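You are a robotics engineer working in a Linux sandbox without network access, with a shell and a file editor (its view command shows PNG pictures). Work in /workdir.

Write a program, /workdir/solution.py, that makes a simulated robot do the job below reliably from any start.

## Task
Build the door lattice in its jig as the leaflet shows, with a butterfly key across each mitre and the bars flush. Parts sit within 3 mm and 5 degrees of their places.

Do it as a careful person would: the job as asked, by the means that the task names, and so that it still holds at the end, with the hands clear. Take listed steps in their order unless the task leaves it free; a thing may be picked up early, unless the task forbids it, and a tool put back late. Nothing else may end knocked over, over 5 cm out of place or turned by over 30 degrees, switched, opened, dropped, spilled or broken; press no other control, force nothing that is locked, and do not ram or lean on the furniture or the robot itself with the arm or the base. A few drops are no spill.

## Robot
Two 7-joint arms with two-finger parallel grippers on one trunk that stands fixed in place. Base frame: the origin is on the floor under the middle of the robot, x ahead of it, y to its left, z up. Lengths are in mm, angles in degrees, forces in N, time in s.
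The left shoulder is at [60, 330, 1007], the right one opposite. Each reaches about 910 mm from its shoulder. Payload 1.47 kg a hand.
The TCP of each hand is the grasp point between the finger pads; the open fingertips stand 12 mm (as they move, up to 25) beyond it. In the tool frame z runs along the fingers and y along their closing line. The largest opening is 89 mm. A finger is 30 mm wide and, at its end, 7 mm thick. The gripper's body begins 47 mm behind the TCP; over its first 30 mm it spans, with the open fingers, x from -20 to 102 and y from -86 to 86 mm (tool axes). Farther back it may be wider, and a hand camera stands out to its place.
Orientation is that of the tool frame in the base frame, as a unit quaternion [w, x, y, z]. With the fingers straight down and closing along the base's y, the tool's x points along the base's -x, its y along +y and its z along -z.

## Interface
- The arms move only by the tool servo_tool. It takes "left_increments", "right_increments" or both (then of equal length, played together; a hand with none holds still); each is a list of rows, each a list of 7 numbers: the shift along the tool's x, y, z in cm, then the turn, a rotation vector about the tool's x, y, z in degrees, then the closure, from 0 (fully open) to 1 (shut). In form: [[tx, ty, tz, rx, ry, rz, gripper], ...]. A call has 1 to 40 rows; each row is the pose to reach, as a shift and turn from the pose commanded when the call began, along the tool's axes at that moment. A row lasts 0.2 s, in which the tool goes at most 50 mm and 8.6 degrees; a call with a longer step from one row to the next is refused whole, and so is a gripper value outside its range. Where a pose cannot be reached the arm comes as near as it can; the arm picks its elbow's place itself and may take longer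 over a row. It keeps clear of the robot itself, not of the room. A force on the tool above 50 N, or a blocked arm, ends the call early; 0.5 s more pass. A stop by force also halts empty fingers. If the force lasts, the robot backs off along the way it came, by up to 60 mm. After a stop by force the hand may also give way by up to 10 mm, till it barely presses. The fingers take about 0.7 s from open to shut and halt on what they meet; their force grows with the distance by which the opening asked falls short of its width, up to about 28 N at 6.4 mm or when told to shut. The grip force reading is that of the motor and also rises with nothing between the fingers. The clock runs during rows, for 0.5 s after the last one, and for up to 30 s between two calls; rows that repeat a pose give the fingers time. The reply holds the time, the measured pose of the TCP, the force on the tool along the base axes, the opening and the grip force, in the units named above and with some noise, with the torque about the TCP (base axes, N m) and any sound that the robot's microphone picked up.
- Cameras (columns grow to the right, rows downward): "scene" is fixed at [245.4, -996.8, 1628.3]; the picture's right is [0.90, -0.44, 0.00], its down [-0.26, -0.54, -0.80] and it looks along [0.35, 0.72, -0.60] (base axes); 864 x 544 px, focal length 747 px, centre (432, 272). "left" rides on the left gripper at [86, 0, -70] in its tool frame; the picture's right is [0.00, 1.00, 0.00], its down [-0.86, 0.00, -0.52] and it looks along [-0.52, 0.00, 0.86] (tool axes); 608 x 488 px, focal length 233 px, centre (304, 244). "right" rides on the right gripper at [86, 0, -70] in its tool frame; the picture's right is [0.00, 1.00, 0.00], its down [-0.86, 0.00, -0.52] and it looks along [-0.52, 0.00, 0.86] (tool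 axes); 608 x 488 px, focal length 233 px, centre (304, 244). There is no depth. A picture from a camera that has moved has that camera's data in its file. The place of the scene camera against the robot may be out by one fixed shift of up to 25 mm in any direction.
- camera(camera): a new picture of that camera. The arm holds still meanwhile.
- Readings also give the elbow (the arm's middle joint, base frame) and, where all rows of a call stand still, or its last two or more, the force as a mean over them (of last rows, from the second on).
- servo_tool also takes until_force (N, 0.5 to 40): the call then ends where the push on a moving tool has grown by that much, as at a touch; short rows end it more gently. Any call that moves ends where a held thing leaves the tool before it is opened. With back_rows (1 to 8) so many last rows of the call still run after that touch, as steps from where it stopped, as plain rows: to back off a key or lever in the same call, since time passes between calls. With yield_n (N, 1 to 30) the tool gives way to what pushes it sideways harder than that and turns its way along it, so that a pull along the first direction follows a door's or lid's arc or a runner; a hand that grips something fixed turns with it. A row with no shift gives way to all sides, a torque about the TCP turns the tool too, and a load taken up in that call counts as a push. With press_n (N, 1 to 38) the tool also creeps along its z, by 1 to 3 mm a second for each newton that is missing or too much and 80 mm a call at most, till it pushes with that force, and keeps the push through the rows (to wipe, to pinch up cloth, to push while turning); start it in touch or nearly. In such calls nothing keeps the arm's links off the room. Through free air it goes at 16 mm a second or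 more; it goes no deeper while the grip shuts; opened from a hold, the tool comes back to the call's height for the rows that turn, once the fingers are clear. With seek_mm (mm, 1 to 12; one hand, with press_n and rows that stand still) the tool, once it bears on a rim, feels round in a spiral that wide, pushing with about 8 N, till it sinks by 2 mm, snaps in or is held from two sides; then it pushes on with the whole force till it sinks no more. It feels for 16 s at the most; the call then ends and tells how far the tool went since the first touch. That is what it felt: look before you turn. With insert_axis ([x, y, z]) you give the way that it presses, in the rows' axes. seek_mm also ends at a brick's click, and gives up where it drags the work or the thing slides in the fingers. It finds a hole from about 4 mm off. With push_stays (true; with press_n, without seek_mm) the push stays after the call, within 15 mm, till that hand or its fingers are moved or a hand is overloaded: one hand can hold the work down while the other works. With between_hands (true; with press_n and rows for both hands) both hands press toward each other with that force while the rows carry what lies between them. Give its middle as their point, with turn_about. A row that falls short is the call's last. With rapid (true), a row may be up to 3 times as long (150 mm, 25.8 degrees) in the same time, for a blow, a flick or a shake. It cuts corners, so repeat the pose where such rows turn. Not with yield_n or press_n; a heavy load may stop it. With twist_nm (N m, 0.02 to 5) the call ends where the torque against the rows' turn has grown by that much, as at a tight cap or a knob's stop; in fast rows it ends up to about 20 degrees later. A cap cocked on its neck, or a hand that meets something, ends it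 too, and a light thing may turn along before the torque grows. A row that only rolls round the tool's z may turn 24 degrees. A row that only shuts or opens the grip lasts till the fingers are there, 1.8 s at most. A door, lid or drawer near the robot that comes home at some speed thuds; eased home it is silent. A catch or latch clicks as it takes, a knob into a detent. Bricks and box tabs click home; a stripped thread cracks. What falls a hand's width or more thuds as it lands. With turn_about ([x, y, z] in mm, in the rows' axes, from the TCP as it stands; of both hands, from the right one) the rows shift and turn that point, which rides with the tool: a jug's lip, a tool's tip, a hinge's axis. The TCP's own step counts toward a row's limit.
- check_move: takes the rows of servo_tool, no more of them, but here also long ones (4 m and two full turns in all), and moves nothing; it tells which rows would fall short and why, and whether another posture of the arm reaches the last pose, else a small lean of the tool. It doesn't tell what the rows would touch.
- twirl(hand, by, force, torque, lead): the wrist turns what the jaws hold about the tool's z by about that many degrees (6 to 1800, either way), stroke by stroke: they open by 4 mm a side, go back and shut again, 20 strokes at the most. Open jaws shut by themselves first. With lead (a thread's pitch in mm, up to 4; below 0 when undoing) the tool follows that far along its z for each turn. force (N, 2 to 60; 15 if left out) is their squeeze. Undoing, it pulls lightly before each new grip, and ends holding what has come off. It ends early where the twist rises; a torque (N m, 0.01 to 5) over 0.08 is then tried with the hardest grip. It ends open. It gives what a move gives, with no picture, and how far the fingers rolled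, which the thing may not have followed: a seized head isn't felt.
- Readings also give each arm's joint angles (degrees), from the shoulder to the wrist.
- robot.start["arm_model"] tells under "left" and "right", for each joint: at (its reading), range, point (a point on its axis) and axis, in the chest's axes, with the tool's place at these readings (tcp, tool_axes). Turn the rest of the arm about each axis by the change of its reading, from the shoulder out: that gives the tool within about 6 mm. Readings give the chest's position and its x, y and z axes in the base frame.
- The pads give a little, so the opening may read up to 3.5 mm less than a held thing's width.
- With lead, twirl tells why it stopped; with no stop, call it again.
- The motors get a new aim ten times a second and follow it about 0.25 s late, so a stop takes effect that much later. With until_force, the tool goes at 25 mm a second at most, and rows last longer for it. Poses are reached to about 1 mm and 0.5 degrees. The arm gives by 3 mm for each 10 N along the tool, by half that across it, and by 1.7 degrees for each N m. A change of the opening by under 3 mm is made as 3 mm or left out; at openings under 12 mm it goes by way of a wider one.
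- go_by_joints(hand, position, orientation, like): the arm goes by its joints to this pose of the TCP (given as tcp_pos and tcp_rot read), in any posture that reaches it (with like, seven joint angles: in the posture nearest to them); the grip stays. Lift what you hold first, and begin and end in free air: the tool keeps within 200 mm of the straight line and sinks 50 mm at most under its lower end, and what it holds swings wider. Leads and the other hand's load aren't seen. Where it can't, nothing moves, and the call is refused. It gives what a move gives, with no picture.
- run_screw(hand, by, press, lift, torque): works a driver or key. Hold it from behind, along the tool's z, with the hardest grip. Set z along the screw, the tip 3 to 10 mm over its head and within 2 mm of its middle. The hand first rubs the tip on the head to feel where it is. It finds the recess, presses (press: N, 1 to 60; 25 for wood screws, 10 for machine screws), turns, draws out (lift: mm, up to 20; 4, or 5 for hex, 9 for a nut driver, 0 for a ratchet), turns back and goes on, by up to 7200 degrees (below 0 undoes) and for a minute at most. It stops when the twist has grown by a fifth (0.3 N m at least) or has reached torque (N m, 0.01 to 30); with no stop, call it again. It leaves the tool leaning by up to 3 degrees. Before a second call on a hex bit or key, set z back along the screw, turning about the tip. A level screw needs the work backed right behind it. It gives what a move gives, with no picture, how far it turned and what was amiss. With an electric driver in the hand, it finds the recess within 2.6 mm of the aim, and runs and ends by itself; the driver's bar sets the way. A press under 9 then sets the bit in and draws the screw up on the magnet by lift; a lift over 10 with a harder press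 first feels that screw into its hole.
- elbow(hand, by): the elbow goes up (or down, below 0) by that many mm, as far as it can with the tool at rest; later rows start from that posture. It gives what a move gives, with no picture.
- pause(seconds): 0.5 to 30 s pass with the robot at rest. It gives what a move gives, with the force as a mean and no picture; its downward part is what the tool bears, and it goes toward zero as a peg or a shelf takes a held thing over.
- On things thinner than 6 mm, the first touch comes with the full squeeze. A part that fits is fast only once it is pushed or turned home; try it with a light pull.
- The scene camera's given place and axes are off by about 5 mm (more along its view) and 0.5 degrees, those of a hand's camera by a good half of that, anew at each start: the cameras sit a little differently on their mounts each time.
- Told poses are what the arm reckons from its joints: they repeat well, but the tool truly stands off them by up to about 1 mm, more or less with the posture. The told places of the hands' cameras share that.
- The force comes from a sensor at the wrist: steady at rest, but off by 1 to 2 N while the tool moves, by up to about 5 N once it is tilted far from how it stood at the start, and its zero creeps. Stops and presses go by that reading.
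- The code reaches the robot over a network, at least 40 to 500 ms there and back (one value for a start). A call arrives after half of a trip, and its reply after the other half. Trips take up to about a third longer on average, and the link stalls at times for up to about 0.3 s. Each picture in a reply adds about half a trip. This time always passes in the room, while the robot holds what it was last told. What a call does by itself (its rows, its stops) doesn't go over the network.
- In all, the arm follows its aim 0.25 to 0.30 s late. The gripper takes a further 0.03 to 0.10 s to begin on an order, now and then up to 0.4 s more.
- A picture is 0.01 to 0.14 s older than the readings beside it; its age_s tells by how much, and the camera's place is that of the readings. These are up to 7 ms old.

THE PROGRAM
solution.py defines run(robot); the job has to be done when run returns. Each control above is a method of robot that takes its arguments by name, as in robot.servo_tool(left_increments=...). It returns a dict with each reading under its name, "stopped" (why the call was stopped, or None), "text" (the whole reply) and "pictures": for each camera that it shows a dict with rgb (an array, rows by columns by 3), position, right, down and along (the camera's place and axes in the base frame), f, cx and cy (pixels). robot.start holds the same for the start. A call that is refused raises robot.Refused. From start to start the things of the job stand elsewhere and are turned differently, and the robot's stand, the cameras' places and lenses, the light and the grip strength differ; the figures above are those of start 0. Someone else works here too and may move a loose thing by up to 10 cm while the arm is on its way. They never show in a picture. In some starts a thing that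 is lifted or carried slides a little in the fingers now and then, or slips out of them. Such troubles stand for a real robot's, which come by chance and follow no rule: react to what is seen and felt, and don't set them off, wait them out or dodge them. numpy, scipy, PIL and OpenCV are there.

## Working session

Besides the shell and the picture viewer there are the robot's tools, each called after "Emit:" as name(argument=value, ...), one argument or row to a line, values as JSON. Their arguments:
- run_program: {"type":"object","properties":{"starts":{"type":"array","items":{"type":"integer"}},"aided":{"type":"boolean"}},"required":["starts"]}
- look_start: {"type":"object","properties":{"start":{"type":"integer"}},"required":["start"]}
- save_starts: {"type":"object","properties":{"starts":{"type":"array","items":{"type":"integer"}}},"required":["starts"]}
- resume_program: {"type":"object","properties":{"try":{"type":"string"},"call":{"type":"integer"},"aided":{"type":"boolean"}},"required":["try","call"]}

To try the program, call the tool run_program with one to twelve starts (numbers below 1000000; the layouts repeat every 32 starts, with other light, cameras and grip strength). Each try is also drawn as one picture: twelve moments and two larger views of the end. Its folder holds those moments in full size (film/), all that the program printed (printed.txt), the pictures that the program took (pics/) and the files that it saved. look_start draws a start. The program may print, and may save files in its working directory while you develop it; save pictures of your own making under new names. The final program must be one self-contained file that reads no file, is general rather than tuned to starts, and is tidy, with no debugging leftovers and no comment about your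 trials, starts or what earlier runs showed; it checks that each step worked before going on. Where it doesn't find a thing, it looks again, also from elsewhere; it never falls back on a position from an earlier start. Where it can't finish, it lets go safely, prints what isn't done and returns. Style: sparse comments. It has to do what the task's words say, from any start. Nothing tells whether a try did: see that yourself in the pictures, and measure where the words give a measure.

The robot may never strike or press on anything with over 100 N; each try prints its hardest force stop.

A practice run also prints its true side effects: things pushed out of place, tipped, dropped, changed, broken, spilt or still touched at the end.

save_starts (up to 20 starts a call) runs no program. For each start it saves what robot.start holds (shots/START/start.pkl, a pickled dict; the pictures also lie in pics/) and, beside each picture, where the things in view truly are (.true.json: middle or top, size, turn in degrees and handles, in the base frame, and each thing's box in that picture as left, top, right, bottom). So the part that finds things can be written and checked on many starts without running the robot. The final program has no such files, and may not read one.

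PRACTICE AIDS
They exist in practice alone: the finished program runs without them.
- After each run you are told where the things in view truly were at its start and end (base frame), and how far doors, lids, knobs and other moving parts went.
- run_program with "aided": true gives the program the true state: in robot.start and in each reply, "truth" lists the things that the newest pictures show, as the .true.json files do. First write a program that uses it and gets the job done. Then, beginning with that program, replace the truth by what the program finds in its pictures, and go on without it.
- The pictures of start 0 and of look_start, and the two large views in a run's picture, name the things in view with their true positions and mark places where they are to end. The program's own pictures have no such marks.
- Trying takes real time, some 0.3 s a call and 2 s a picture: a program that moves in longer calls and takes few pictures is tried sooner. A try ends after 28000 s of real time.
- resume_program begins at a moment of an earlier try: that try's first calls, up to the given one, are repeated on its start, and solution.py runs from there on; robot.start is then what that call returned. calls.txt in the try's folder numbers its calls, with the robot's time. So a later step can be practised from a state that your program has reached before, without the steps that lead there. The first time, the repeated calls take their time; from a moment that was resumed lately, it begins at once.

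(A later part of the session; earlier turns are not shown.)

```bash
cd /workdir; cat src/e_plan.py src/f_bench.py
```

```text
# Planning

MEETING_POINT, PASSING_ROOM, STAND_OFF = (520, 0, BENCH_HEIGHT + 140), 18.0, 90.0


@functools.lru_cache(maxsize=None)
def hand_points(opening):
    """Points along the edges of the hand's boxes, close together near the fingertips."""
    points = []
    for corners, (i, j) in itertools.product(corners_of(hand_boxes(opening)), BOX_EDGES):
        spacing = 2.2 if min(corners[i, 2], corners[j, 2]) > 0 else 4 if corners[j, 2] > 0 else 12
        points += list(np.linspace(corners[i], corners[j], int(np.linalg.norm(corners[j] - corners[i]) / spacing) + 2))
    return np.array(points)


def leaflet_gap(jig, points):
    """Distance of the points from the leaflet, which leans back from the jig's far edge."""
    x, y, z = np.moveaxis(apply(inv(jig.pose), points), -1, 0)
    return np.maximum.reduce([0.5 * z - 0.866 * (x - JIG_HALF - 6), np.abs(y) - 360, z - 275]).min(-1)


def viewpoint(arm, jig, point, distance, twist=0.0, lean=25.0):
    """A tool pose in reach from which the camera sees the point above the fingers."""
    toward = unit((point - arm.shoulder) * (1, 1, 0))
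    heading = np.degrees(np.arctan2(toward[1], toward[0])) + twist
    pose = leaning(point, heading, lean) @ frame(-(CAMERA_PLACE + distance * GAZE))
    while arm.stretch(pose)[0] < 30 or leaflet_gap(jig, apply(pose, hand_points(FULL_OPENING))) < 25:
        pose = frame(-10 * toward) @ pose
    return pose


class Relief:
    """Heights of the known things around a point, also grown sideways by several margins."""

    MARGINS, CELL, HALF = (0.5, 1.0, 1.5, 2.5, 4.0, 6.0), 0.5, 170

    def __init__(self, jig, things, centre):
        self.jig, self.origin = jig, centre[:2] - self.HALF
        # The leaflet stands no nearer than a part that has fallen at its foot.
        self.leaflet_margin = min(3, leaflet_gap(jig, [centre]) - 12)
        size = int(2 * self.HALF / self.CELL)
        self.heights = np.full((size, size), jig.pose[2, 3], np.float32)
        prisms = [corners for thing in things for corners in apply(thing.pose, thing.shape.corners)]
        prisms += list(apply(jig.pose, corners_of([box(-91, 91, -91, 91, 0, JIG_PLATE)])))
        cells = np.indices((size, size)).transpose(1, 2, 0) * self.CELL + self.origin
        for corners in prisms:
            low, high = self.index(corners.min(0) - 1), self.index(corners.max(0) + 1)
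            window = np.s_[low[0]:high[0], low[1]:high[1]]
            sides = ConvexHull(corners[:, :2]).equations
            inside = (cells[window] @ sides[:, :2].T + sides[:, 2] < 0.01).all(2)
            self.heights[window] = np.maximum(self.heights[window], inside * corners[:, 2].max())

    def index(self, points):
        index = np.rint((points[..., :2] - self.origin) / self.CELL).astype(int).clip(0, len(self.heights) - 1)
        return index[..., 0], index[..., 1]

    def grown(self):
        kernels = [cv2.getStructuringElement(cv2.MORPH_ELLIPSE, (int(2 * m / self.CELL) + 1,) * 2) for m in self.MARGINS]
        return np.dstack([cv2.dilate(self.heights, kernel) for kernel in kernels])

    def clearance(self, tool, opening):
        points = apply(tool, hand_points(opening))
        if leaflet_gap(self.jig, points) < self.leaflet_margin:
            return 0.0
        points = points[points[:, 2] < self.jig.pose[2, 3] + 60]
        free = (self.grown[self.index(points)] + 0.9 < points[:, 2:]).all(0)
        return max(itertools.compress(self.MARGINS, free), default=0.0)


class Grip:
    """A way to hold a part; the toe lies between the lowest corners of the two pads."""

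    def __init__(self, toe, heading, lean, width, cost, spares=(4.6, 8.6, 13), lying=np.eye(4)):
        self.pose = inv(lying) @ leaning(toe, heading, lean) @ frame((15 * np.sign(lean), 0, -tip_length(width)))
        self.width, self.openings, self.cost = width, [width + spare for spare in spares], cost
        self.snug = spares[0] < 3
        self.note = (np.round(toe, 1), heading, lean, width, turn_of(lying).round())  # DBG


def grips_across(width, top, toe_heights, places, lying=np.eye(4)):
    for (toe, extra), place, heading, lean in itertools.product(toe_heights, places, (0, 180), (10, 20, 30, 40)):
        slope = np.tan(np.radians(lean))
        back = (min((top - toe) / slope, 28) - (top - toe) * slope) / 2 * np.cos(np.radians(heading))
        yield Grip((place - back, 0, toe), heading, lean, width,
                   extra + abs(place) / 30 + abs(lean - 21) / 20, lying=lying)


def rail_grips():
    yield from grips_across(32, 22, ((5, 0), (10, 0.5), (15, 3)), (0, 25, -25, 50, -50))
    # With the fingertips in two pockets, the hand can stand in front of the rail.
    for (place, width), lean in itertools.product(((0, 43.3), (46, 31.3), (-46, 31.3)), (14, 18, 22, 26)):
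        toe = (place, 11.2 + 30 * np.cos(np.radians(lean)), 4.3)
        yield Grip(toe, -90, lean, width, 1 + abs(place) / 40 + lean / 10, (2.0,))


def bar_grips(notches_up):
    yield from grips_across(8, 18, ((6.8, 0), (11.5, 2)), (0, 46))
    for (place, width), lean in itertools.product(((0, 42.9), (46, 30.9), (-46, 30.9)), (15, 25, 35, 45)):
        if notches_up:
            yield Grip((place, -2, 10.3), 90, lean, width, 1 + abs(place) / 40 + lean / 25, (2.4,))


def key_grips():
    for (toe, extra), lean in itertools.product(((5.0, 0), (9.5, 1)), (10, 20, 30, 40)):
        yield Grip((0, -7, toe), 90, lean, 27.7, extra + abs(lean - 16) / 12)
        yield Grip((-14.5, 0, toe), 0, lean, 15.6, extra + 4 + lean / 30)


def toppled_grips(kind):
    """Grips for a part that has fallen over; by a corner, a key can be tipped through a right angle."""
    if kind == "key":
        turns = [turn_of(frame(turn=(0, pitch, 0)) @ frame(turn=turn))
                 for turn in ((0, 0, 0), (0, 0, 90), (90, 0, 0)) for pitch in (0, 45, 90)]
        places, cost = (0,), 5
    else:
        turns, places, cost = ((90, 0, 0), (-90, 0, 0), (180, 0, 0)), (0, 46, -46), 0
    for turn in turns:
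        lying = resting(kind, turn)
        _, width, top = np.ptp(apply(lying, SHAPES[kind].hull), axis=0)
        toes = ((max(1.8, top - 13), cost), (max(top / 2, top - 7), cost + 4))
        yield from grips_across(width, top, toes, places, lying)


GRIPS = {kind: [*grips, *toppled_grips(kind)] for kind, grips in (
    ("rail", rail_grips()), ("key", key_grips()), ("lower bar", bar_grips(True)), ("upper bar", bar_grips(False)))}
Hold = collections.namedtuple("Hold", "cost pose opening")
Plan = collections.namedtuple("Plan", "cost part arm grip opening start goal relay", defaults=[None])


def strain(arm, tool):
    """How awkward this tool pose is for the arm."""
    slack, bend = np.minimum(arm.stretch(tool), arm.stretch(raised(tool, 50)))
    twist = abs(arm.twist(tool))
    if slack < 10 or bend < 0 or twist > 150:
        return np.inf
    return 40 / slack + (twist / 110) ** 2 + max(0, slack - 400) / 60 + max(0, 1 - bend / 10)


def holds(jig, things, arms, part, picking=True):
    """For each arm and grip that can hold the part: the cost, the part's pose and the opening."""
    relief, options = Relief(jig, things if part.askew else things + [part], part.hull.mean(0)), {}
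    for pose, grip in itertools.product(like_poses(part.kind, part.pose), GRIPS[part.kind]):
        tool = pose @ grip.pose
        costs = [strain(arm, tool) for arm in arms if tool[2, 2] < -0.4 and abs(tool[2, 1]) < 0.72]
        if min(costs, default=np.inf) < np.inf:
            gap, opening = max((relief.clearance(tool, o), -o) for o in grip.openings[:3 if picking else 1])
            for arm, cost in zip(arms, costs if gap else ()):
                cost += (3 if picking else 0.5) / gap
                if cost < options.get((arm, grip), (np.inf,))[0]:
                    options[arm, grip] = Hold(cost, pose, -opening)
    return options


def in_reach(way, hold):
    arm, grip = way
    return arm.posture(hold.pose @ grip.pose) is not None


def best_plan(part, takes, gives, setbacks):
    """The easiest arm and grip that serve both for taking the part and for putting it down."""
    costs = {way: takes[way].cost + gives[way].cost + way[1].cost + setbacks[way] for way in takes if way in gives}
    for way in sorted(costs, key=costs.get)[:6]:
        if in_reach(way, takes[way]) and in_reach(way, gives[way]):
            return Plan(costs[way], part, *way, takes[way].opening, takes[way].pose, gives[way].pose)
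    return None


def hands_gap(tool, opening, other_tool, other_opening):
    points = apply(inv(other_tool) @ tool, hand_points(opening))[:, None]
    boxes = corners_of(hand_boxes(other_opening))
    return np.maximum(boxes.min(1) - points, points - boxes.max(1)).max(2).min()


@functools.lru_cache(maxsize=None)
def meeting(kind, giver, grip, taker, next_grip):
    """Strain and pose of a part in mid-air, as each arm takes it, where both can hold it; or None."""
    options = []
    for twin in like_poses(kind, np.eye(4)):
        tools = np.array([grip.pose, twin @ next_grip.pose])
        if (np.ptp(tools[:, 0, 3]) < 40
                or hands_gap(tools[0], grip.width + PASSING_ROOM, tools[1], next_grip.width + PASSING_ROOM) < 25):
            continue
        roll = np.degrees(np.arctan2(-tools[:, 1, 2].sum(), -tools[:, 2, 2].sum()))
        for yaw, extra in itertools.product(range(0, 360, 30), (0, -15, 15)):
            pose = flat(*MEETING_POINT, yaw) @ frame(turn=(roll + extra, 0, 0))
            giving, taking = pose @ tools
            if apply(giving - taking, (0, 0, -250))[1] * giver.sign > 200:
                options.append((strain(giver, giving) + strain(taker, taking) + abs(extra) / 50, pose, pose @ twin))
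    for cost, pose, same in sorted(options, key=lambda option: option[0])[:3]:
        ends = [(arm, tool @ frame((0, 0, -back))) for back in (0, STAND_OFF)
                for arm, tool in ((giver, pose @ grip.pose), (taker, same @ next_grip.pose))]
        if cost < np.inf and all(arm.posture(tool) is not None for arm, tool in ends):
            return cost, pose, same
    return None


def relay_plan(part, takes, gives, setbacks):
    """The easiest way for one arm to take the part and for the other to put it down."""
    def costs(ways):
        return {way: hold.cost + way[1].cost + setbacks[way] for way, hold in ways.items() if not way[1].snug}

    firsts, seconds = costs(takes), costs(gives)
    pairs = {(a, b): firsts[a] + seconds[b] for a in firsts for b in seconds if a[0] is not b[0]}
    for first, second in sorted(pairs, key=pairs.get):
        take, give, met = takes[first], gives[second], meeting(part.kind, *first, *second)
        if met and in_reach(first, take) and in_reach(second, give):
            relay = Plan(0.0, part, *second, second[1].width + PASSING_ROOM, met[2], give.pose)
            return Plan(pairs[first, second] + met[0], part, *first, take.opening, take.pose, met[1], relay)
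    return None


def cheapest(plans):
    return min(filter(None, plans), key=lambda plan: plan.cost, default=None)


def lattice_places():
    """Name, kind and pose in the jig of every part, in the order of the leaflet."""
    sides = (("near", -90), ("right", 0), ("far", 90), ("left", 180))
    for name, yaw in sides:
        yield f"{name} rail", "rail", flat(0, 0, JIG_FLOOR, yaw) @ flat(0, -RAIL_OFFSET, 0)
    for (near, x), (side, y) in itertools.product((("far", 1), ("near", -1)), (("left", 1), ("right", -1))):
        yield f"{near} {side} key", "key", flat(x * RAIL_OFFSET, y * RAIL_OFFSET, FRAME_TOP - 8, -45 * x * y)
    for number, line in enumerate(BAR_LINES, 1):
        yield f"lower bar {number}", "lower bar", flat(-line, 0, FRAME_TOP - 18, 90)
    for number, line in enumerate(BAR_LINES, 1):
        yield f"upper bar {number}", "upper bar", flat(0, -line, FRAME_TOP - 18)


PLACES = {name: Thing(kind, pose) for name, kind, pose in lattice_places()}


# The bench

class Bench:
    """The arms, what is known of the things on the bench, and the ways to look at them."""

    def __init__(self, robot):
        self.arms = [Arm(robot, side) for side in ("left", "right")]
        self.jig, self.rack, self.things = None, None, []
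        self.glimpse, self.random = None, np.random.default_rng(0)

    @property
    def level(self):
        return self.jig.pose[2, 3] if self.jig else BENCH_HEIGHT

    def spot(self, x, y):
        return apply(self.jig.pose, (x, y, 0))

    def others(self, part):
        return [thing for thing in self.things if thing is not part]

    def loose(self, *kinds):
        return [thing for thing in self.things if thing.kind in kinds and not thing.settled]

    def missing(self, *kinds):
        return [kind for kind in kinds if sum(thing.kind == kind for thing in self.things) < 4]

    def aloft(self, arm, pose):
        lowest = min(apply(pose, arm.outline())[:, 2].min(), pose[2, 3] - 37)
        return raised(pose, max(0, self.level + TRAVEL_HEIGHT - lowest))

    def rise(self, arm):
        if apart(arm.aim, self.aloft(arm, arm.aim))[0] > 3:
            arm.glide(self.aloft(arm, arm.aim), stride=10)

    def cross(self, arm, goal):
        """Goes over the bench, by way of the front if the leaflet is in the way."""
        self.rise(arm)
        arm.unwind(self.parking(arm))
        if min(leaflet_gap(self.jig, apply(pose, arm.outline())) for pose in arm.sweep(goal)[1:-1]) < 20:
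            for pose in (arm.aim, goal):
                back = self.spot(-30, 0)[0] - pose[0, 3]
                if back < -5:
                    arm.swing(frame((back, 0, 0)) @ pose)
        arm.swing(goal)

    def parking(self, arm, heading=0):
        return leaning((400, 520 * arm.sign, self.level + 260), heading * arm.sign, 10)

    def park(self, arm):
        if apart(arm.pose, self.parking(arm))[0] > 20:
            self.cross(arm, self.parking(arm))

    def travel(self, arm, goal):
        """Sends the other arm aside and goes to the goal from above."""
        self.park(self.arms[arm is self.arms[0]])
        above = self.aloft(arm, goal)
        self.cross(arm, above)
        if apart(above, goal)[0] > 1 and arm.glide(goal, stride=5, until_force=6):
            raise Trouble("the hand met something on its way down")

    def look(self, arm):
        """A picture that is placed by the nearer of jig and rack."""
        shot = arm.shoot()
        told = shot.tool
        if arm.held:
            arm.held.pose = told @ arm.grip
        landmarks = [thing for thing in self.others(self.rack) if thing.settled]
        if self.rack and apart(told, self.rack.pose)[0] < apart(told, self.jig.pose)[0]:
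            landmarks = [self.rack]
        fit_camera(shot, self.things, landmarks)
        arm.drift = arm.bias @ told @ inv(shot.tool)
        return shot

    def visit(self, arm, poses):
        """Brings the open hand to each of the poses that it can reach, one at a time."""
        for pose in poses:
            if arm.posture(pose) is not None:
                self.travel(arm, pose)
                if arm.closure:
                    arm.open_to(FULL_OPENING)
                yield

    def find_jig(self):
        for x, y, height in ((440, 200, 300), (400, 170, 340), (470, 260, 320)):
            for arm in self.arms:
                arm.swing(leaning((x, y * arm.sign, self.level + height), 0, 36), 0)
            for arm in self.arms[::-1]:
                for share, jig in candidates(["jig"], [arm.shoot()], [], ((650, 0), (350, 500)), self.level,
                                             freedom=NEAR_LEVEL, most=4):
                    dbg('jig', share, six(jig.pose))  # DBG
                    if share > 0.6:
                        self.jig = Thing("jig", flat(*jig.pose[:3, 3], (yaw_of(jig.pose) + 45) % 90 - 45), True)
                        self.things.append(self.jig)
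                        return
        raise Trouble("the jig wasn't found")

    def calibrate(self, arm):
        """Learns how the camera sits on the hand; gives the jig's pose as this arm reckons it."""
        shots, jig = [], Thing("jig", self.jig.pose)
        angles = ((0, 22), (50, 35), (115, 5), (0, 52), (-50, 35), (-115, 5), (0, -8))
        for distance in (260, 300, 230):
            poses = [viewpoint(arm, self.jig, self.spot(-20, 0), distance, *angle) for angle in angles]
            shots += [arm.shoot() for _ in self.visit(arm, poses)]
            error = fit_mount(shots, jig)
            if error is not None:
                arm.mount_error = error
                return jig.pose
        raise Trouble("the jig can't be seen well enough")

    def tour(self, count):
        """Looks over the whole bench, from other places each time, and takes stock."""
        stops = ((-150, 90, 18), (-150, 270, 18), (-150, 450, 18), (110, 460, 36), (90, 280, 33), (50, 90, 25))
        distance, twist = ((230, 0), (280, 35), (250, -35))[count % 3]
        shots, region = [], (self.spot(60, 0)[:2], (305, 600 + 40 * min(count, 2)))
        for arm in self.arms:
            poses = [viewpoint(arm, self.jig, self.spot(x, y * arm.sign), distance, twist * arm.sign, lean)
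                     for x, y, lean in stops]
            shots += [self.look(arm) for _ in self.visit(arm, poses)]
        dbg('tour', shots=shots, things=self.things)  # DBG
        for share, rack in () if self.rack else candidates(["rack"], shots, self.things, region, self.level, most=4):
            if share > 0.5:
                self.rack, rack.settled = rack, True
                self.things.append(rack)
                break
        self.take_stock(shots, region)
        if self.rack:
            likeness(self.rack, shots, self.things)

    def survey(self):
        self.find_jig()
        left, right = self.arms
        self.jig.pose = self.calibrate(right)
        left.bias = self.calibrate(left) @ inv(self.jig.pose)
        for count in range(3):
            if self.missing(*GRIPS):
                self.tour(count)

    def inspect(self, point, distance=220):
        """Pictures of a place from three sides."""
        point = np.array([*point[:2], self.level + 15])
        arm = min(self.arms, key=lambda arm: np.linalg.norm(point - arm.shoulder)
                  + 0.3 * np.linalg.norm(point - arm.pose[:3, 3]))
        poses = [viewpoint(arm, self.jig, point, distance, *angle) for angle in ((55, 36), (0, 16), (-55, 36))]
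        shots = [self.look(arm) for _ in self.visit(arm, poses)]
        if not shots:
            raise Trouble("a place can't be looked at")
        dbg('inspect', point, shots=shots, things=self.things)  # DBG
        return shots

    def take_stock(self, shots, region):
        """Forgets the loose parts that aren't where they were, and seeks all that are missing."""
        for part in self.loose(*GRIPS):
            within = (np.abs(part.pose[:2, 3] - region[0]) < region[1]).all()
            if within and likeness(part, shots, self.things, unseen=1.0) < CONVINCING - 0.04:
                dbg('gone', part.kind, six(part.pose), part.note)  # DBG
                self.things.remove(part)
        searches = [(kinds, region, 0) for kinds in (["rail"], BARS, ["key"])]
        if self.rack:
            searches.insert(1, (BARS, (self.rack.pose[:2, 3], (115, 130)), 5))
        for kinds, area, height in searches:
            found = candidates(kinds, shots, self.things, area, self.level + height)
            for share, part in found if self.missing(*kinds) else ():
                plausible = part.kind == "rail" or in_work_area(self.jig, part.pose[:3, 3])
                if share > CONVINCING and plausible and self.missing(part.kind):
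                    dbg('found', part.kind, round(share, 2), six(part.pose))  # DBG
                    self.things.append(part)
                if not self.missing(*kinds):
                    break
        self.glimpse = None
        for kind in self.missing(*GRIPS)[::-1]:
            while self.missing(kind):
                share, part = find_stray(kind, shots, self.things, region, self.level, self.random)
                if part: dbg('anyhow', kind, round(share, 2), six(part.pose))  # DBG
                if not share or not in_work_area(self.jig, part.hull.mean(0)):
                    break
                if share < CONVINCING:
                    self.glimpse = part
                    break
                self.things.append(part)

    def search(self, kind, last_seen, count):
        """Looks where a part last was, then where something like it shows, then over the whole bench."""
        self.glimpse = last_seen
        for everywhere in (False, False, True, False):
            if everywhere:
                self.tour(count)
            elif self.glimpse:
                point = self.glimpse.pose[:2, 3]
                self.take_stock(self.inspect(point, 200 + 25 * (count % 3)), (point, (260, 260)))
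            if not self.missing(kind):
                return

    def free_spots(self, part, turn):
        """Poses on the bench with room all round, the handy ones first."""
        others, lying = self.others(part), resting(part.kind, turn)
        taken = cKDTree(np.vstack([apply(thing.pose, thing.shape.points)[:, :2] for thing in others]))
        fixtures = [thing for thing in others if thing.kind in FIXTURES]
        spots = [self.spot(x, y) for x in range(-185, 100, 15) for y in range(-450, 451, 25)]
        used = []
        for spot, yaw in itertools.product(sorted(spots, key=lambda s: np.hypot(s[0] - 480, s[1])), range(0, 360, 30)):
            pose = flat(*spot, yaw) @ lying
            points = apply(pose, part.shape.points[::12])
            if (in_work_area(self.jig, points, 20).all()
                    and all(yaw != old or np.linalg.norm(spot - at) > 90 for at, old in used)
                    and not any(t.shape.contains(apply(inv(t.pose), [spot + (0, 0, 3)]))[0] for t in fixtures)
                    and taken.query(points[:, :2])[0].min() > 18 and leaflet_gap(self.jig, points) > 20):
                used.append((spot, yaw))
                yield pose
```

```bash
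cd /workdir; cat src/g_job.py src/z_run.py; cat sum.sh; cat tmp/zz_inject.py
```

```text
# Handling parts

class Handler(Bench):
    """Takes, carries and puts down parts."""

    def check_held(self, arm):
        """Measures how the part sits in the fingers."""
        shot, part = self.look(arm), arm.held
        expected = part.pose = shot.tool @ arm.grip
        dbg('shot', shot=shot, things=self.things)  # DBG
        share = fit_held(part, shot, self.things)
        dbg('held', round(part.note[1], 2), 'slip', six(inv(expected) @ part.pose), 'w', arm.opening)  # DBG
        if part.note[0] > 1: dbg('  WIDE', round(share, 2), six(inv(expected) @ part.pose))  # DBG
        if share > 0.5:
            arm.grip = inv(shot.tool) @ part.pose
        if share <= 0.5 or apart(part.pose, expected)[1] > 12:
            raise Trouble(f"the {part.kind} has slid in the fingers")

    def take(self, plan):
        arm, part, grip = plan.arm, plan.part, plan.grip
        part.pose = plan.start
        self.travel(arm, self.aloft(arm, arm.bias @ part.pose @ grip.pose))
        arm.open_to(65)
        closing = (part.pose @ grip.pose)[:3, 1]
        along_pads = unit((0, 0, 1) - closing[2] * closing)
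        for height in (24, 0):
            shot = self.look(arm)
            before = part.pose  # DBG
            share = fit_thing(part, [shot], self.things, ON_LEVEL, (7, 4, 3, 2, 1.5) if height else (5, 3, 2, 1.5))
            dbg('seen', round(share, 2), six(inv(before) @ part.pose), 'drift', six(inv(shot.tool) @ inv(arm.bias) @ arm.drift @ shot.tool)[:3], arm.opening, shot=shot, things=self.things)  # DBG
            if share < 0.45:
                raise Trouble(f"the {part.kind} isn't where it was")
            arm.closure = 1 - plan.opening / FULL_OPENING
            goal = arm.drift @ frame(height * along_pads) @ part.pose @ grip.pose
            arm.glide(frame((arm.aim[2, 3] - goal[2, 3] - 1) * along_pads) @ goal, goal, stride=4, until_force=4)
            if apart(arm.pose, goal)[0] > 2.5:
                dbg('short', six(inv(goal) @ arm.pose), arm.opening)  # DBG
                raise Trouble(f"the fingers didn't get round the {part.kind}")
        arm.open_to(0)
        if abs(arm.opening - grip.width) > 2:
            dbg('width', arm.opening)  # DBG
            arm.open_to(max(plan.opening, arm.opening + 3.4))
            raise Trouble(f"the fingers didn't shut on the {part.kind}")
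        arm.hold(part, grip.snug)
        self.rise(arm)
        self.check_held(arm)

    def release(self, arm, pose):
        arm.held.pose, arm.held = pose, None
        arm.let_go()
        dbg('  open', arm.width, arm.opening, arm.force)  # DBG
        self.rise(arm)

    def set_down(self, arm, pose):
        self.travel(arm, self.aloft(arm, arm.bias @ pose @ inv(arm.grip)))
        with contextlib.suppress(Trouble):
            self.check_held(arm)
        arm.glide(arm.drift @ raised(pose, -6) @ inv(arm.grip), stride=4, until_force=4)
        self.release(arm, pose)

    def insert(self, arm, goal):
        def tool(height):
            return arm.drift @ raised(goal, height) @ inv(arm.grip)

        rim = self.level + FRAME_TOP - goal[2, 3]
        arm.drift = arm.bias
        self.travel(arm, self.aloft(arm, tool(0)))
        self.check_held(arm)
        for radius in (1.0, 1.2, 1.6, 2.2, 2.8):
            arm.glide(tool(rim + 4), stride=5, until_force=10)
            self.check_held(arm)
            arm.glide(tool(rim + 2.5), stride=2)
            left = arm.work_down(tool(0), 8 if arm.held.kind in BARS else 5, radius)
            dbg('  insert', round(left, 2), six(inv(goal) @ inv(arm.drift) @ arm.pose @ arm.grip), arm.force)  # DBG
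            if left < 2 + radius:
                self.release(arm, goal)
                return
        raise Trouble(f"the {arm.held.kind} didn't go in")

    def hand_over(self, giver, pose, plan):
        """Holds the part out at the pose, where the other arm takes it as planned."""
        taker, part = plan.arm, plan.part
        self.travel(giver, giver.bias @ pose @ inv(giver.grip))
        taker.open_to(plan.opening)
        stand_off = taker.bias @ plan.start @ plan.grip.pose @ frame((0, 0, -STAND_OFF))
        taker.swing(stand_off)
        taker.glide(stand_off @ frame((0, 0, STAND_OFF - 35)), stride=5, until_force=4)
        seen = Thing(part.kind, plan.start)
        shot = self.look(taker)
        share = fit_thing(seen, [shot], [], (2, 2, 2, 0.5, 1, 1), (7, 5, 3, 2, 1.5))
        dbg('offered', round(share, 2), six(inv(plan.start) @ seen.pose), shot=shot, things=[self.jig, seen])  # DBG
        if share > 0.3 and not taker.glide(taker.drift @ seen.pose @ plan.grip.pose, stride=4, until_force=4):
            taker.open_to(0)
        dbg('passed', taker.opening, taker.force)  # DBG
        if abs(taker.opening - plan.grip.width) > 3:
            taker.open_to(plan.opening)
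            taker.glide(stand_off)
            raise Trouble(f"the {part.kind} couldn't be passed to the other hand")
        giver.held = None
        giver.open_to(giver.width + PASSING_ROOM)
        giver.glide(giver.aim @ frame((0, 0, -STAND_OFF)), stride=10)
        taker.open_to(0)
        part.pose = seen.pose
        taker.hold(part, False)

    def measure(self, arm, part):
        """Fits the part to two pictures from the raised hand."""
        shots = [self.look(arm)]
        across = flat(0, 0, 0, yaw_of(part.pose))[:3, 1] if part.kind != "key" else np.array([1.0, 0, 0])
        toward = np.sign(across @ (-2, np.sign(arm.shoulder[1] - arm.aim[1, 3]), 0))
        arm.glide(frame(60 * toward * across) @ arm.aim)
        shots.append(self.look(arm))
        share = fit_thing(part, shots, self.things, IN_SEAT, (6, 4, 3, 2, 1.5))
        dbg('measured', round(share, 2), shots=shots, things=self.things)  # DBG
        if share < 0.45:
            arm.held = part
            raise Trouble(f"the {part.kind} isn't where it was put")

    def point_at(self, point):
        """Brings shut fingers over what lies at a point; gives the arm and its pose in touch with that."""
        relief = Relief(self.jig, self.things, point)
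        top = (*point[:2], relief.heights[relief.index(point)])
        tips = [Grip(top, heading, lean, 0, lean / 40) for heading in range(0, 360, 30) for lean in (10, 25, 40)]
        costs = {(arm, tip): strain(arm, tip.pose) + tip.cost for tip in tips for arm in self.arms
                 if relief.clearance(raised(tip.pose, 3), 0)}
        for arm, tip in sorted(costs, key=costs.get)[:6]:
            if arm.posture(tip.pose) is not None:
                self.travel(arm, self.aloft(arm, arm.bias @ tip.pose))
                self.look(arm)
                arm.open_to(0)
                return arm, arm.drift @ tip.pose
        raise Trouble("a part is out of the fingers' reach")

    def press(self, part):
        """Works the higher end of a part down with the shut fingers, and measures the part anew."""
        rise = part.pose[2, 0] * part.shape.high[0]
        along = np.sign(rise) * 46 * (abs(rise) > 0.5 and part.kind != "key")
        arm, touch = self.point_at(part.hull.mean(0) + along * part.pose[:3, 0])
        left = arm.work_down(raised(touch, -12), 12, 1.5)
        dbg('pressed', left - 12)  # DBG
        if fit_thing(part, self.inspect(part.pose[:3, 3], 200), self.things, IN_SEAT, (6, 4, 3, 2, 1.5)) < 0.45:
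            raise Trouble(f"the {part.kind} has moved under the fingers")

    def drag(self, part):
        """Draws a part that is hemmed in to where it can be taken, with shut fingers on its top."""
        others = self.others(part)
        relief = Relief(self.jig, others, part.pose[:3, 3])
        points = apply(part.pose, part.shape.points - 2 * part.shape.outward)

        def hindrance(shift):
            path = points + np.linspace(0.1, 1, 10)[:, None, None] * shift
            blocked = (relief.heights[relief.index(path)] > path[..., 2]).mean()
            return blocked + np.linalg.norm(shift) / 5000 + (not in_work_area(self.jig, path[-1].mean(0), 30))

        shifts = [flat(0, 0, 0, yaw_of(part.pose) + yaw)[:3, 0] * length
                  for yaw in range(0, 360, 15) for length in (20, 40, 70, 120)]
        for shift in sorted(shifts, key=hindrance)[:32]:
            if holds(self.jig, others, self.arms, Thing(part.kind, frame(0.8 * shift) @ part.pose)):
                arm, touch = self.point_at(part.hull.mean(0))
                dbg('drag', shift)  # DBG
                if arm.glide(raised(touch, -20), stride=2, until_force=3):
                    arm.glide(frame(shift) @ arm.aim, stride=3, until_force=12)
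                part.pose = frame(shift) @ part.pose
                return
        raise Trouble(f"the {part.kind} lies so that it can't be taken")

    def resting_place(self, arm):
        """Where the held part can be put down: on a face if the hand allows, else as it is."""
        part = arm.held
        part.pose = arm.pose @ arm.grip
        for turn in (part.tip, turn_of(part.pose)):
            poses = (pose for pose in self.free_spots(part, turn) if strain(arm, pose @ inv(arm.grip)) < 1.2)
            for pose in itertools.islice(poses, 25):
                tool, relief = pose @ inv(arm.grip), Relief(self.jig, self.others(part), pose[:3, 3])
                if relief.clearance(raised(tool, 4), arm.width + 6) > 2 and arm.posture(tool) is not None:
                    return pose
        raise Trouble(f"there is no room to put the {part.kind} down")

    def clear_hands(self):
        """Puts down what a hand still holds, and lifts both hands off the work."""
        for arm in self.arms:
            part, arm.held = arm.held, None
            if part:
                arm.open_to(0)
            if part and arm.opening > 3:
                arm.held, arm.width = part, arm.opening
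                self.rise(arm)
                self.set_down(arm, self.resting_place(arm))
            self.rise(arm)


# The job

class Builder(Handler):
    def __init__(self, robot):
        super().__init__(robot)
        self.placed, self.amiss, self.current = {}, [], None
        self.setbacks, self.presses = collections.Counter(), collections.Counter()

    def holds(self, part, pose, picking=True):
        return holds(self.jig, self.others(part), self.arms, Thing(part.kind, pose), picking)

    def on_jig(self, part):
        points = apply(inv(self.jig.pose) @ part.pose, part.shape.points)
        return (np.abs(points[:, :2]) < JIG_HALF - 8).all(1).any()

    def choose(self, parts, goal):
        """A plan that brings one of the parts to the goal, or else to where it can be taken in a better way."""
        takes = {part: self.holds(part, part.pose) for part in parts}
        gives = self.holds(parts[0], goal, False)
        return (cheapest(best_plan(part, takes[part], gives, self.setbacks) for part in parts)
                or cheapest(self.stopover(part, takes[part], gives) for part in parts if takes[part]))

    def stopover(self, part, takes, gives):
        """A plan that leaves the part on the bench, if it can a quarter turn nearer to upright."""
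        upside_down = part.up[2] < 0 and part.kind != "key"
        for turn in dict.fromkeys([(90 if upside_down else 0, 0, 0), part.tip]):
            plans = []
            for pose in itertools.islice(self.free_spots(part, turn), 24 if any(turn) else 70):
                there = self.holds(part, pose)
                first = best_plan(part, takes, there, self.setbacks)
                if not first and turn != part.tip and part.kind != "key":
                    first = relay_plan(part, takes, there, self.setbacks)
                if first:
                    second = best_plan(part, there, gives, self.setbacks)
                    plans.append(first._replace(cost=first.cost + (second.cost if second else 100 + 500 / len(there))))
                if sum(plan.cost < 100 for plan in plans) > 7:
                    break
            if plans:
                return cheapest(plans)
        return None

    def bring(self, kind, goal):
        """Moves a part to the goal, or a step toward it; one that lies on the jig comes first."""
        parts = [part for part in self.loose(kind) if self.on_jig(part)] or self.loose(kind)
        plan = self.choose(parts, goal)
        self.current = plan.part if plan else parts[0]
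        if plan is None:
            self.drag(self.current)
            raise Trouble(f"the {kind} had to be dragged clear")
        dbg('==', kind, plan.arm.side, plan.grip.note, plan.opening, round(plan.cost, 1), six(plan.start), six(plan.goal), plan.relay and plan.relay.grip.note)  # DBG
        self.presses[plan.part] = 0
        self.setbacks[plan.arm, plan.grip] += 0.7
        self.take(plan)
        if plan.relay:
            self.hand_over(plan.arm, plan.goal, plan.relay)
            plan = plan.relay
        if offsets(Thing(kind, plan.goal), goal)[0] < 1:
            self.insert(plan.arm, plan.goal)
            self.measure(plan.arm, plan.part)
        else:
            self.set_down(plan.arm, plan.goal)

    def step(self, name):
        """Does the next thing that the named place needs."""
        kind, goal = PLACES[name].kind, self.jig.pose @ PLACES[name].pose
        if not self.loose(kind):
            raise Trouble(f"no {kind} is to be seen")
        part = min(self.loose(kind), key=lambda part: offsets(part, goal))
        sideways, height = offsets(part, goal)
        if sideways < 30: dbg('OFFSETS', round(sideways, 2), round(height, 2), six(inv(goal) @ min(like_poses(kind, part.pose), key=lambda p: apart(p, goal)[1])))  # DBG
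        leeway = 0.5 if self.presses[part] else 0.0
        if sideways < 2.1 + leeway and height < 1.7 + leeway:
            part.pose, part.settled = flat(*part.hull.mean(0)[:2], goal[2, 3], yaw_of(part.pose)), True
            self.placed[name] = part
            self.setbacks.clear()
        elif sideways < 4 and self.presses[part] < 2:
            self.current = part
            self.presses[part] += 1
            self.press(part)
        else:
            self.bring(kind, goal)

    def review(self, kind):
        """Measures all that is built; a key or a part of this kind that doesn't sit right is loose again."""
        shots, self.amiss = self.inspect(self.spot(0, 0), 250), []
        for name, part in list(self.placed.items()):
            seen = Thing(part.kind, part.pose)
            share = fit_thing(seen, shots, self.others(part), IN_SEAT, (4, 3, 2, 1.5))
            dbg('FINAL', name, round(share, 2), np.round(offsets(seen, self.jig.pose @ PLACES[name].pose), 2))  # DBG
            if share < 0.45 or max(offsets(seen, self.jig.pose @ PLACES[name].pose)) > 2.8:
                self.amiss.append(name)
                if part.kind in (kind, "key"):
                    part.pose, part.settled = seen.pose, False
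                    del self.placed[name]
        if any(name not in self.placed for name in self.amiss):
            self.take_stock(shots, (self.spot(0, 0)[:2], (200, 200)))

    def recover(self, kind, count):
        """Frees the hands and finds out how things lie after a step has gone wrong."""
        self.clear_hands()
        if self.current in self.loose(*GRIPS):
            self.things.remove(self.current)
        self.search(kind, self.current, count)
        if self.placed and self.current and self.on_jig(self.current):
            self.review(kind)

    def complete(self, names):
        """Fills the named places in their order, and makes sure of them."""
        troubles, troubled = 0, False
        for _ in range(60):
            name = next((name for name in names if name not in self.placed), None)
            if name != getattr(self, 'told', 0): self.told = name; dbg('#####', name or 'review')  # DBG
            kind = PLACES[name or names[-1]].kind
            try:
                if troubled:
                    self.recover(kind, troubles)
                    troubled = False
                elif name:
                    self.step(name)
                else:
                    self.review(kind)
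                    if len(self.placed) == len(names):
                        return
            except Trouble as trouble:
                dbg('TROUBLE', trouble)  # DBG
                troubles, troubled = troubles + 1, True
                if troubles > 12:
                    raise
        raise Trouble(f"the {kind}s don't come to sit right")

    def build(self):
        self.survey()
        for count in range(4, len(PLACES) + 1, 4):
            self.complete(list(PLACES)[:count])

    def withdraw(self):
        """Leaves both hands empty, beside the work and facing it."""
        for arm in self.arms:
            with contextlib.suppress(Trouble):
                self.clear_hands()
        for arm in self.arms:
            with contextlib.suppress(Trouble):
                self.cross(arm, self.parking(arm, -60))


def run(robot):
    builder = Builder(robot)
    try:
        builder.build()
    except Trouble as trouble:
        print(f"Stopped: {trouble}.")
    builder.withdraw()
    undone = [name for name in PLACES if name not in builder.placed or name in builder.amiss]
    print(f"Not done: {', '.join(undone)}." if undone else "The lattice is built.")


import pickle, time, traceback
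np.set_printoptions(precision=2,suppress=True,linewidth=190)
def six(T): return np.r_[T[:3,3],turn_of(T)].round(2)
def pack(s): return dict(rgb=cv2.imencode('.png',s.image.astype(np.uint8))[1],f=s.focal,cx=s.centre[0]+.5,cy=s.centre[1]+.5),s.camera,s.mount,s.opening
class Counted:
    n=0; clock=0
    def __init__(s,r): s.r=r; s.start=r.start; s.Refused=r.Refused
    def __getattr__(s,k):
        f=getattr(s.r,k)
        def g(**kw):
            if Counted.n>1500: raise RuntimeError('too long')
            Counted.n+=1; o=f(**kw); Counted.clock=o.get('clock',Counted.clock)
            st=o.get('stopped')
            if st and 'as much as was asked' not in st: print(Counted.n,'STOP',st)
            for key in o:
                if 'sound' in key or 'heard' in key: print(Counted.n,'SOUND',key,o[key])
            extra=[l for l in o['text'].splitlines() if l and not l.startswith(('clock','left_','right_','chest','stopped','picture')) and 'allow a turn' not in l]
            if extra and k!='camera': print(Counted.n,'TEXT',extra)
            return o
        return g
import builtins
def print(*a):
    with open('log.txt','a') as f: builtins.print(*a,file=f)
def dbg(*a,shot=None,shots=None,things=None):
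    print(Counted.n,*a)
    if shot is not None: pickle.dump((pack(shot),[(t.kind,t.pose,t.settled) for t in things]),open(f's{Counted.n:04d}.pkl','wb'))
    if shots is not None: pickle.dump(([pack(s) for s in shots],[(t.kind,t.pose,t.settled) for t in things]),open(f'm{Counted.n:04d}.pkl','wb'))
real_run=run
def run(robot):
    try: real_run(Counted(robot)); print('END', Counted.n, Counted.clock)
    except Exception: print(traceback.format_exc())
for d in runs/$1_start*; do echo "-- $d: $(tail -2 $d/log.txt | tr '\n' ' ' | cut -c1-150) worst $(grep FINAL $d/log.txt | tail -16 | sed 's/.*\[//; s/\]//' | awk '{if($1>a)a=$1; if($2>b)b=$2} END{print a,b}')"; grep -E "TROUBLE|WIDE|refused|UNWIND|STOP|SOUND|drag|pressed|anyhow|gone|INJECT" $d/log.txt | cut -c1-${2:-120} | head -${3:-14}; done

class Inject: rng=None; n=0; last=None
plain_insert=Handler.insert
def insert(self,arm,goal):
    if Inject.rng is None: Inject.rng=np.random.default_rng(int(abs(self.jig.pose[0,3])*1e6)%99991)
    rng=Inject.rng
    if not arm.snug and Inject.n<5 and arm.held is not Inject.last and rng.random()<.27:
        Inject.n+=1; Inject.last=held=arm.held
        mid=between(arm.aim,self.aloft(arm,arm.bias@goal@inv(arm.grip)),min(1,rng.uniform(0,1.2)))
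        if arm.posture(mid) is not None: self.travel(arm,self.aloft(arm,mid))
        dbg('INJECT',held.kind)
        arm.held=None; s=rng.choice((-1,1)); arm.glide(arm.aim@frame(turn=(s*rng.uniform(0,30),0,0)))
        back=arm.aim; arm.open_to(arm.width+12); arm.open_to(0); arm.held=held
    plain_insert(self,arm,goal)
Handler.insert=insert
```

```bash
cd /workdir; cat t20.py; cat v8.py; grep -n "seen" runs/030_start92/log.txt | sed -n 1,30p | cut -c1-170; ls runs/030_start81 | head -20
```

```text
from off import *
ims=[]
for a in sys.argv[1:]:
    r,n,c,kind=a.split(':'); kind={'k':'key','r':'rail','l':'lower bar','u':'upper bar'}[kind]
    s,T=load(f'runs/{r}_start{n}/s{int(c):04d}.pkl')
    p=min([t for t in T if t.kind==kind and not t.settled],key=lambda t:np.linalg.norm((t.hull.mean(0)-apply(s.tool,(0,0,20)))*(1,1,3))); e=p.pose
    ims.append(draw(s,T,1.5))
    fit_held(p,s,T); print(a,p.note[0])
    for f in p.note[2][:8]: print('  ',round(f[0],3),round(f[1],2),six(inv(e)@f[2]))
mont(ims,'tmp/a.png',2)
from off import *
ims=[]
for a in sys.argv[1:]:
    r,n,c,*k=a.split(':')
    S,T=loadm(f'runs/{r}_start{n}/m{int(c):04d}.pkl')
    for s in ([S[int(i)] for i in k] or S[:3]): ims.append(draw(s,T,1.05))
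mont(ims,'tmp/a.png',3)
23:93 seen 1.0 [ 0.2  -0.21  0.01 -0.   -0.    0.03] drift [-0.3  -0.19 -0.21] 64.8
24:95 seen 1.0 [ 0.05  0.03  0.   -0.    0.    0.  ] drift [-0.32 -0.48 -0.12] 44.8
38:114 seen 1.0 [ 0.19 -0.13  0.04  0.    0.   -0.01] drift [-0.11 -0.15 -0.06] 64.4
39:116 seen 1.0 [ 0.   -0.01  0.01 -0.    0.    0.02] drift [-0.21 -0.28 -0.11] 44.4
53:135 seen 1.0 [ 0.16 -0.21  0.08  0.   -0.   -0.05] drift [ 0. -0.  0.] 64.4
54:137 seen 1.0 [ 0.17 -0.2   0.14 -0.   -0.    0.04] drift [0. 0. 0.] 45.6
76:184 seen 0.98 [-0.   -0.17 -0.07 -0.    0.01 -0.02] drift [ 0.14  0.04 -0.3 ] 64.8
77:186 seen 0.96 [ 0.04 -0.37 -0.25 -0.    0.   -0.01] drift [ 0.12  0.29 -0.23] 36.8
84:200 seen 1.0 [-0.39 -0.16  0.13 -0.   -0.    0.06] drift [-0.16 -0.2  -0.1 ] 64.8
85:202 seen 1.0 [ 0.08 -0.08  0.02 -0.    0.    0.01] drift [ 0.03 -0.23 -0.05] 45.6
100:222 seen 0.03 [ 0.11 -1.78 -0.2   0.   -0.   -0.  ] drift [-0.  0.  0.] 64.4
105:238 seen 0.16 [-0.01 -1.46 -0.09  0.   -0.    0.04] drift [ 0.  0. -0.] 64.4
110:255 seen 0.07 [ 0.47 -1.52 -0.13  0.   -0.   -0.02] drift [0. 0. 0.] 64.4
115:271 seen 1.0 [ 0.37 -0.12  0.06  0.    0.    0.01] drift [-0.  0.  0.] 64.4
116:273 seen 1.0 [-0.02  0.18 -0.21  0.   -0.   -0.01] drift [-0.  0.  0.] 45.6
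140:310 seen 1.0 [ 0.09  0.12  0.01 -0.    0.   -0.47] drift [-0.18 -0.59  0.29] 64.4
141:312 seen 1.0 [-0.08 -0.07 -0.   -0.    0.    0.  ] drift [ 0.05 -0.36  0.14] 40.4
155:336 seen 1.0 [-0.09 -0.11  0.   -0.    0.    0.04] drift [ 0.2  -0.18  0.31] 64.8
156:338 seen 1.0 [ 0.01  0.    0.    0.   -0.   -0.03] drift [ 0.14 -0.18  0.38] 40.8
170:358 seen 1.0 [-0.24  0.04  0.01 -0.    0.   -0.04] drift [ 0.3  -0.1   0.16] 65.2
171:360 seen 1.0 [ 0.09 -0.07  0.02 -0.    0.    0.14] drift [ 0.38 -0.08  0.38] 40.8
185:381 seen 1.0 [-0.18  0.38  0.02 -0.   -0.   -0.01] drift [-0.    0.23 -0.26] 64.8
186:383 seen 1.0 [ 0.12 -0.01  0.02 -0.   -0.    0.24] drift [ 0.11  0.04 -0.11] 40.8
211:418 seen 1.0 [-0.24  0.04 -0.04  0.   -0.    0.02] drift [-0.08  0.13 -0.05] 64.8
212:420 seen 1.0 [ 0.08  0.13 -0.08  0.   -0.   -0.01] drift [-0.13  0.15 -0.24] 45.6
227:451 seen 1.0 [-0.1   0.29 -0.06 -0.    0.   -0.01] drift [-0.12 -0.01  0.37] 65.2
228:453 seen 1.0 [-0.07 -0.07 -0.17 -0.    0.    0.02] drift [-0.16 -0.24  0.44] 20.8
242:478 seen 1.0 [-0.12  0.1  -0.04  0.   -0.   -0.  ] drift [-0.06  0.22  0.02] 65.2
243:480 seen 1.0 [ 0.03  0.04 -0.12 -0.    0.    0.05] drift [0.12 0.31 0.07] 16.8
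257:502 seen 1.0 [-0.08 -0.07 -0.    0.    0.    0.01] drift [-0.07  0.22 -0.13] 64.8ls: cannot access 'runs/030_start81': No such file or directory
```

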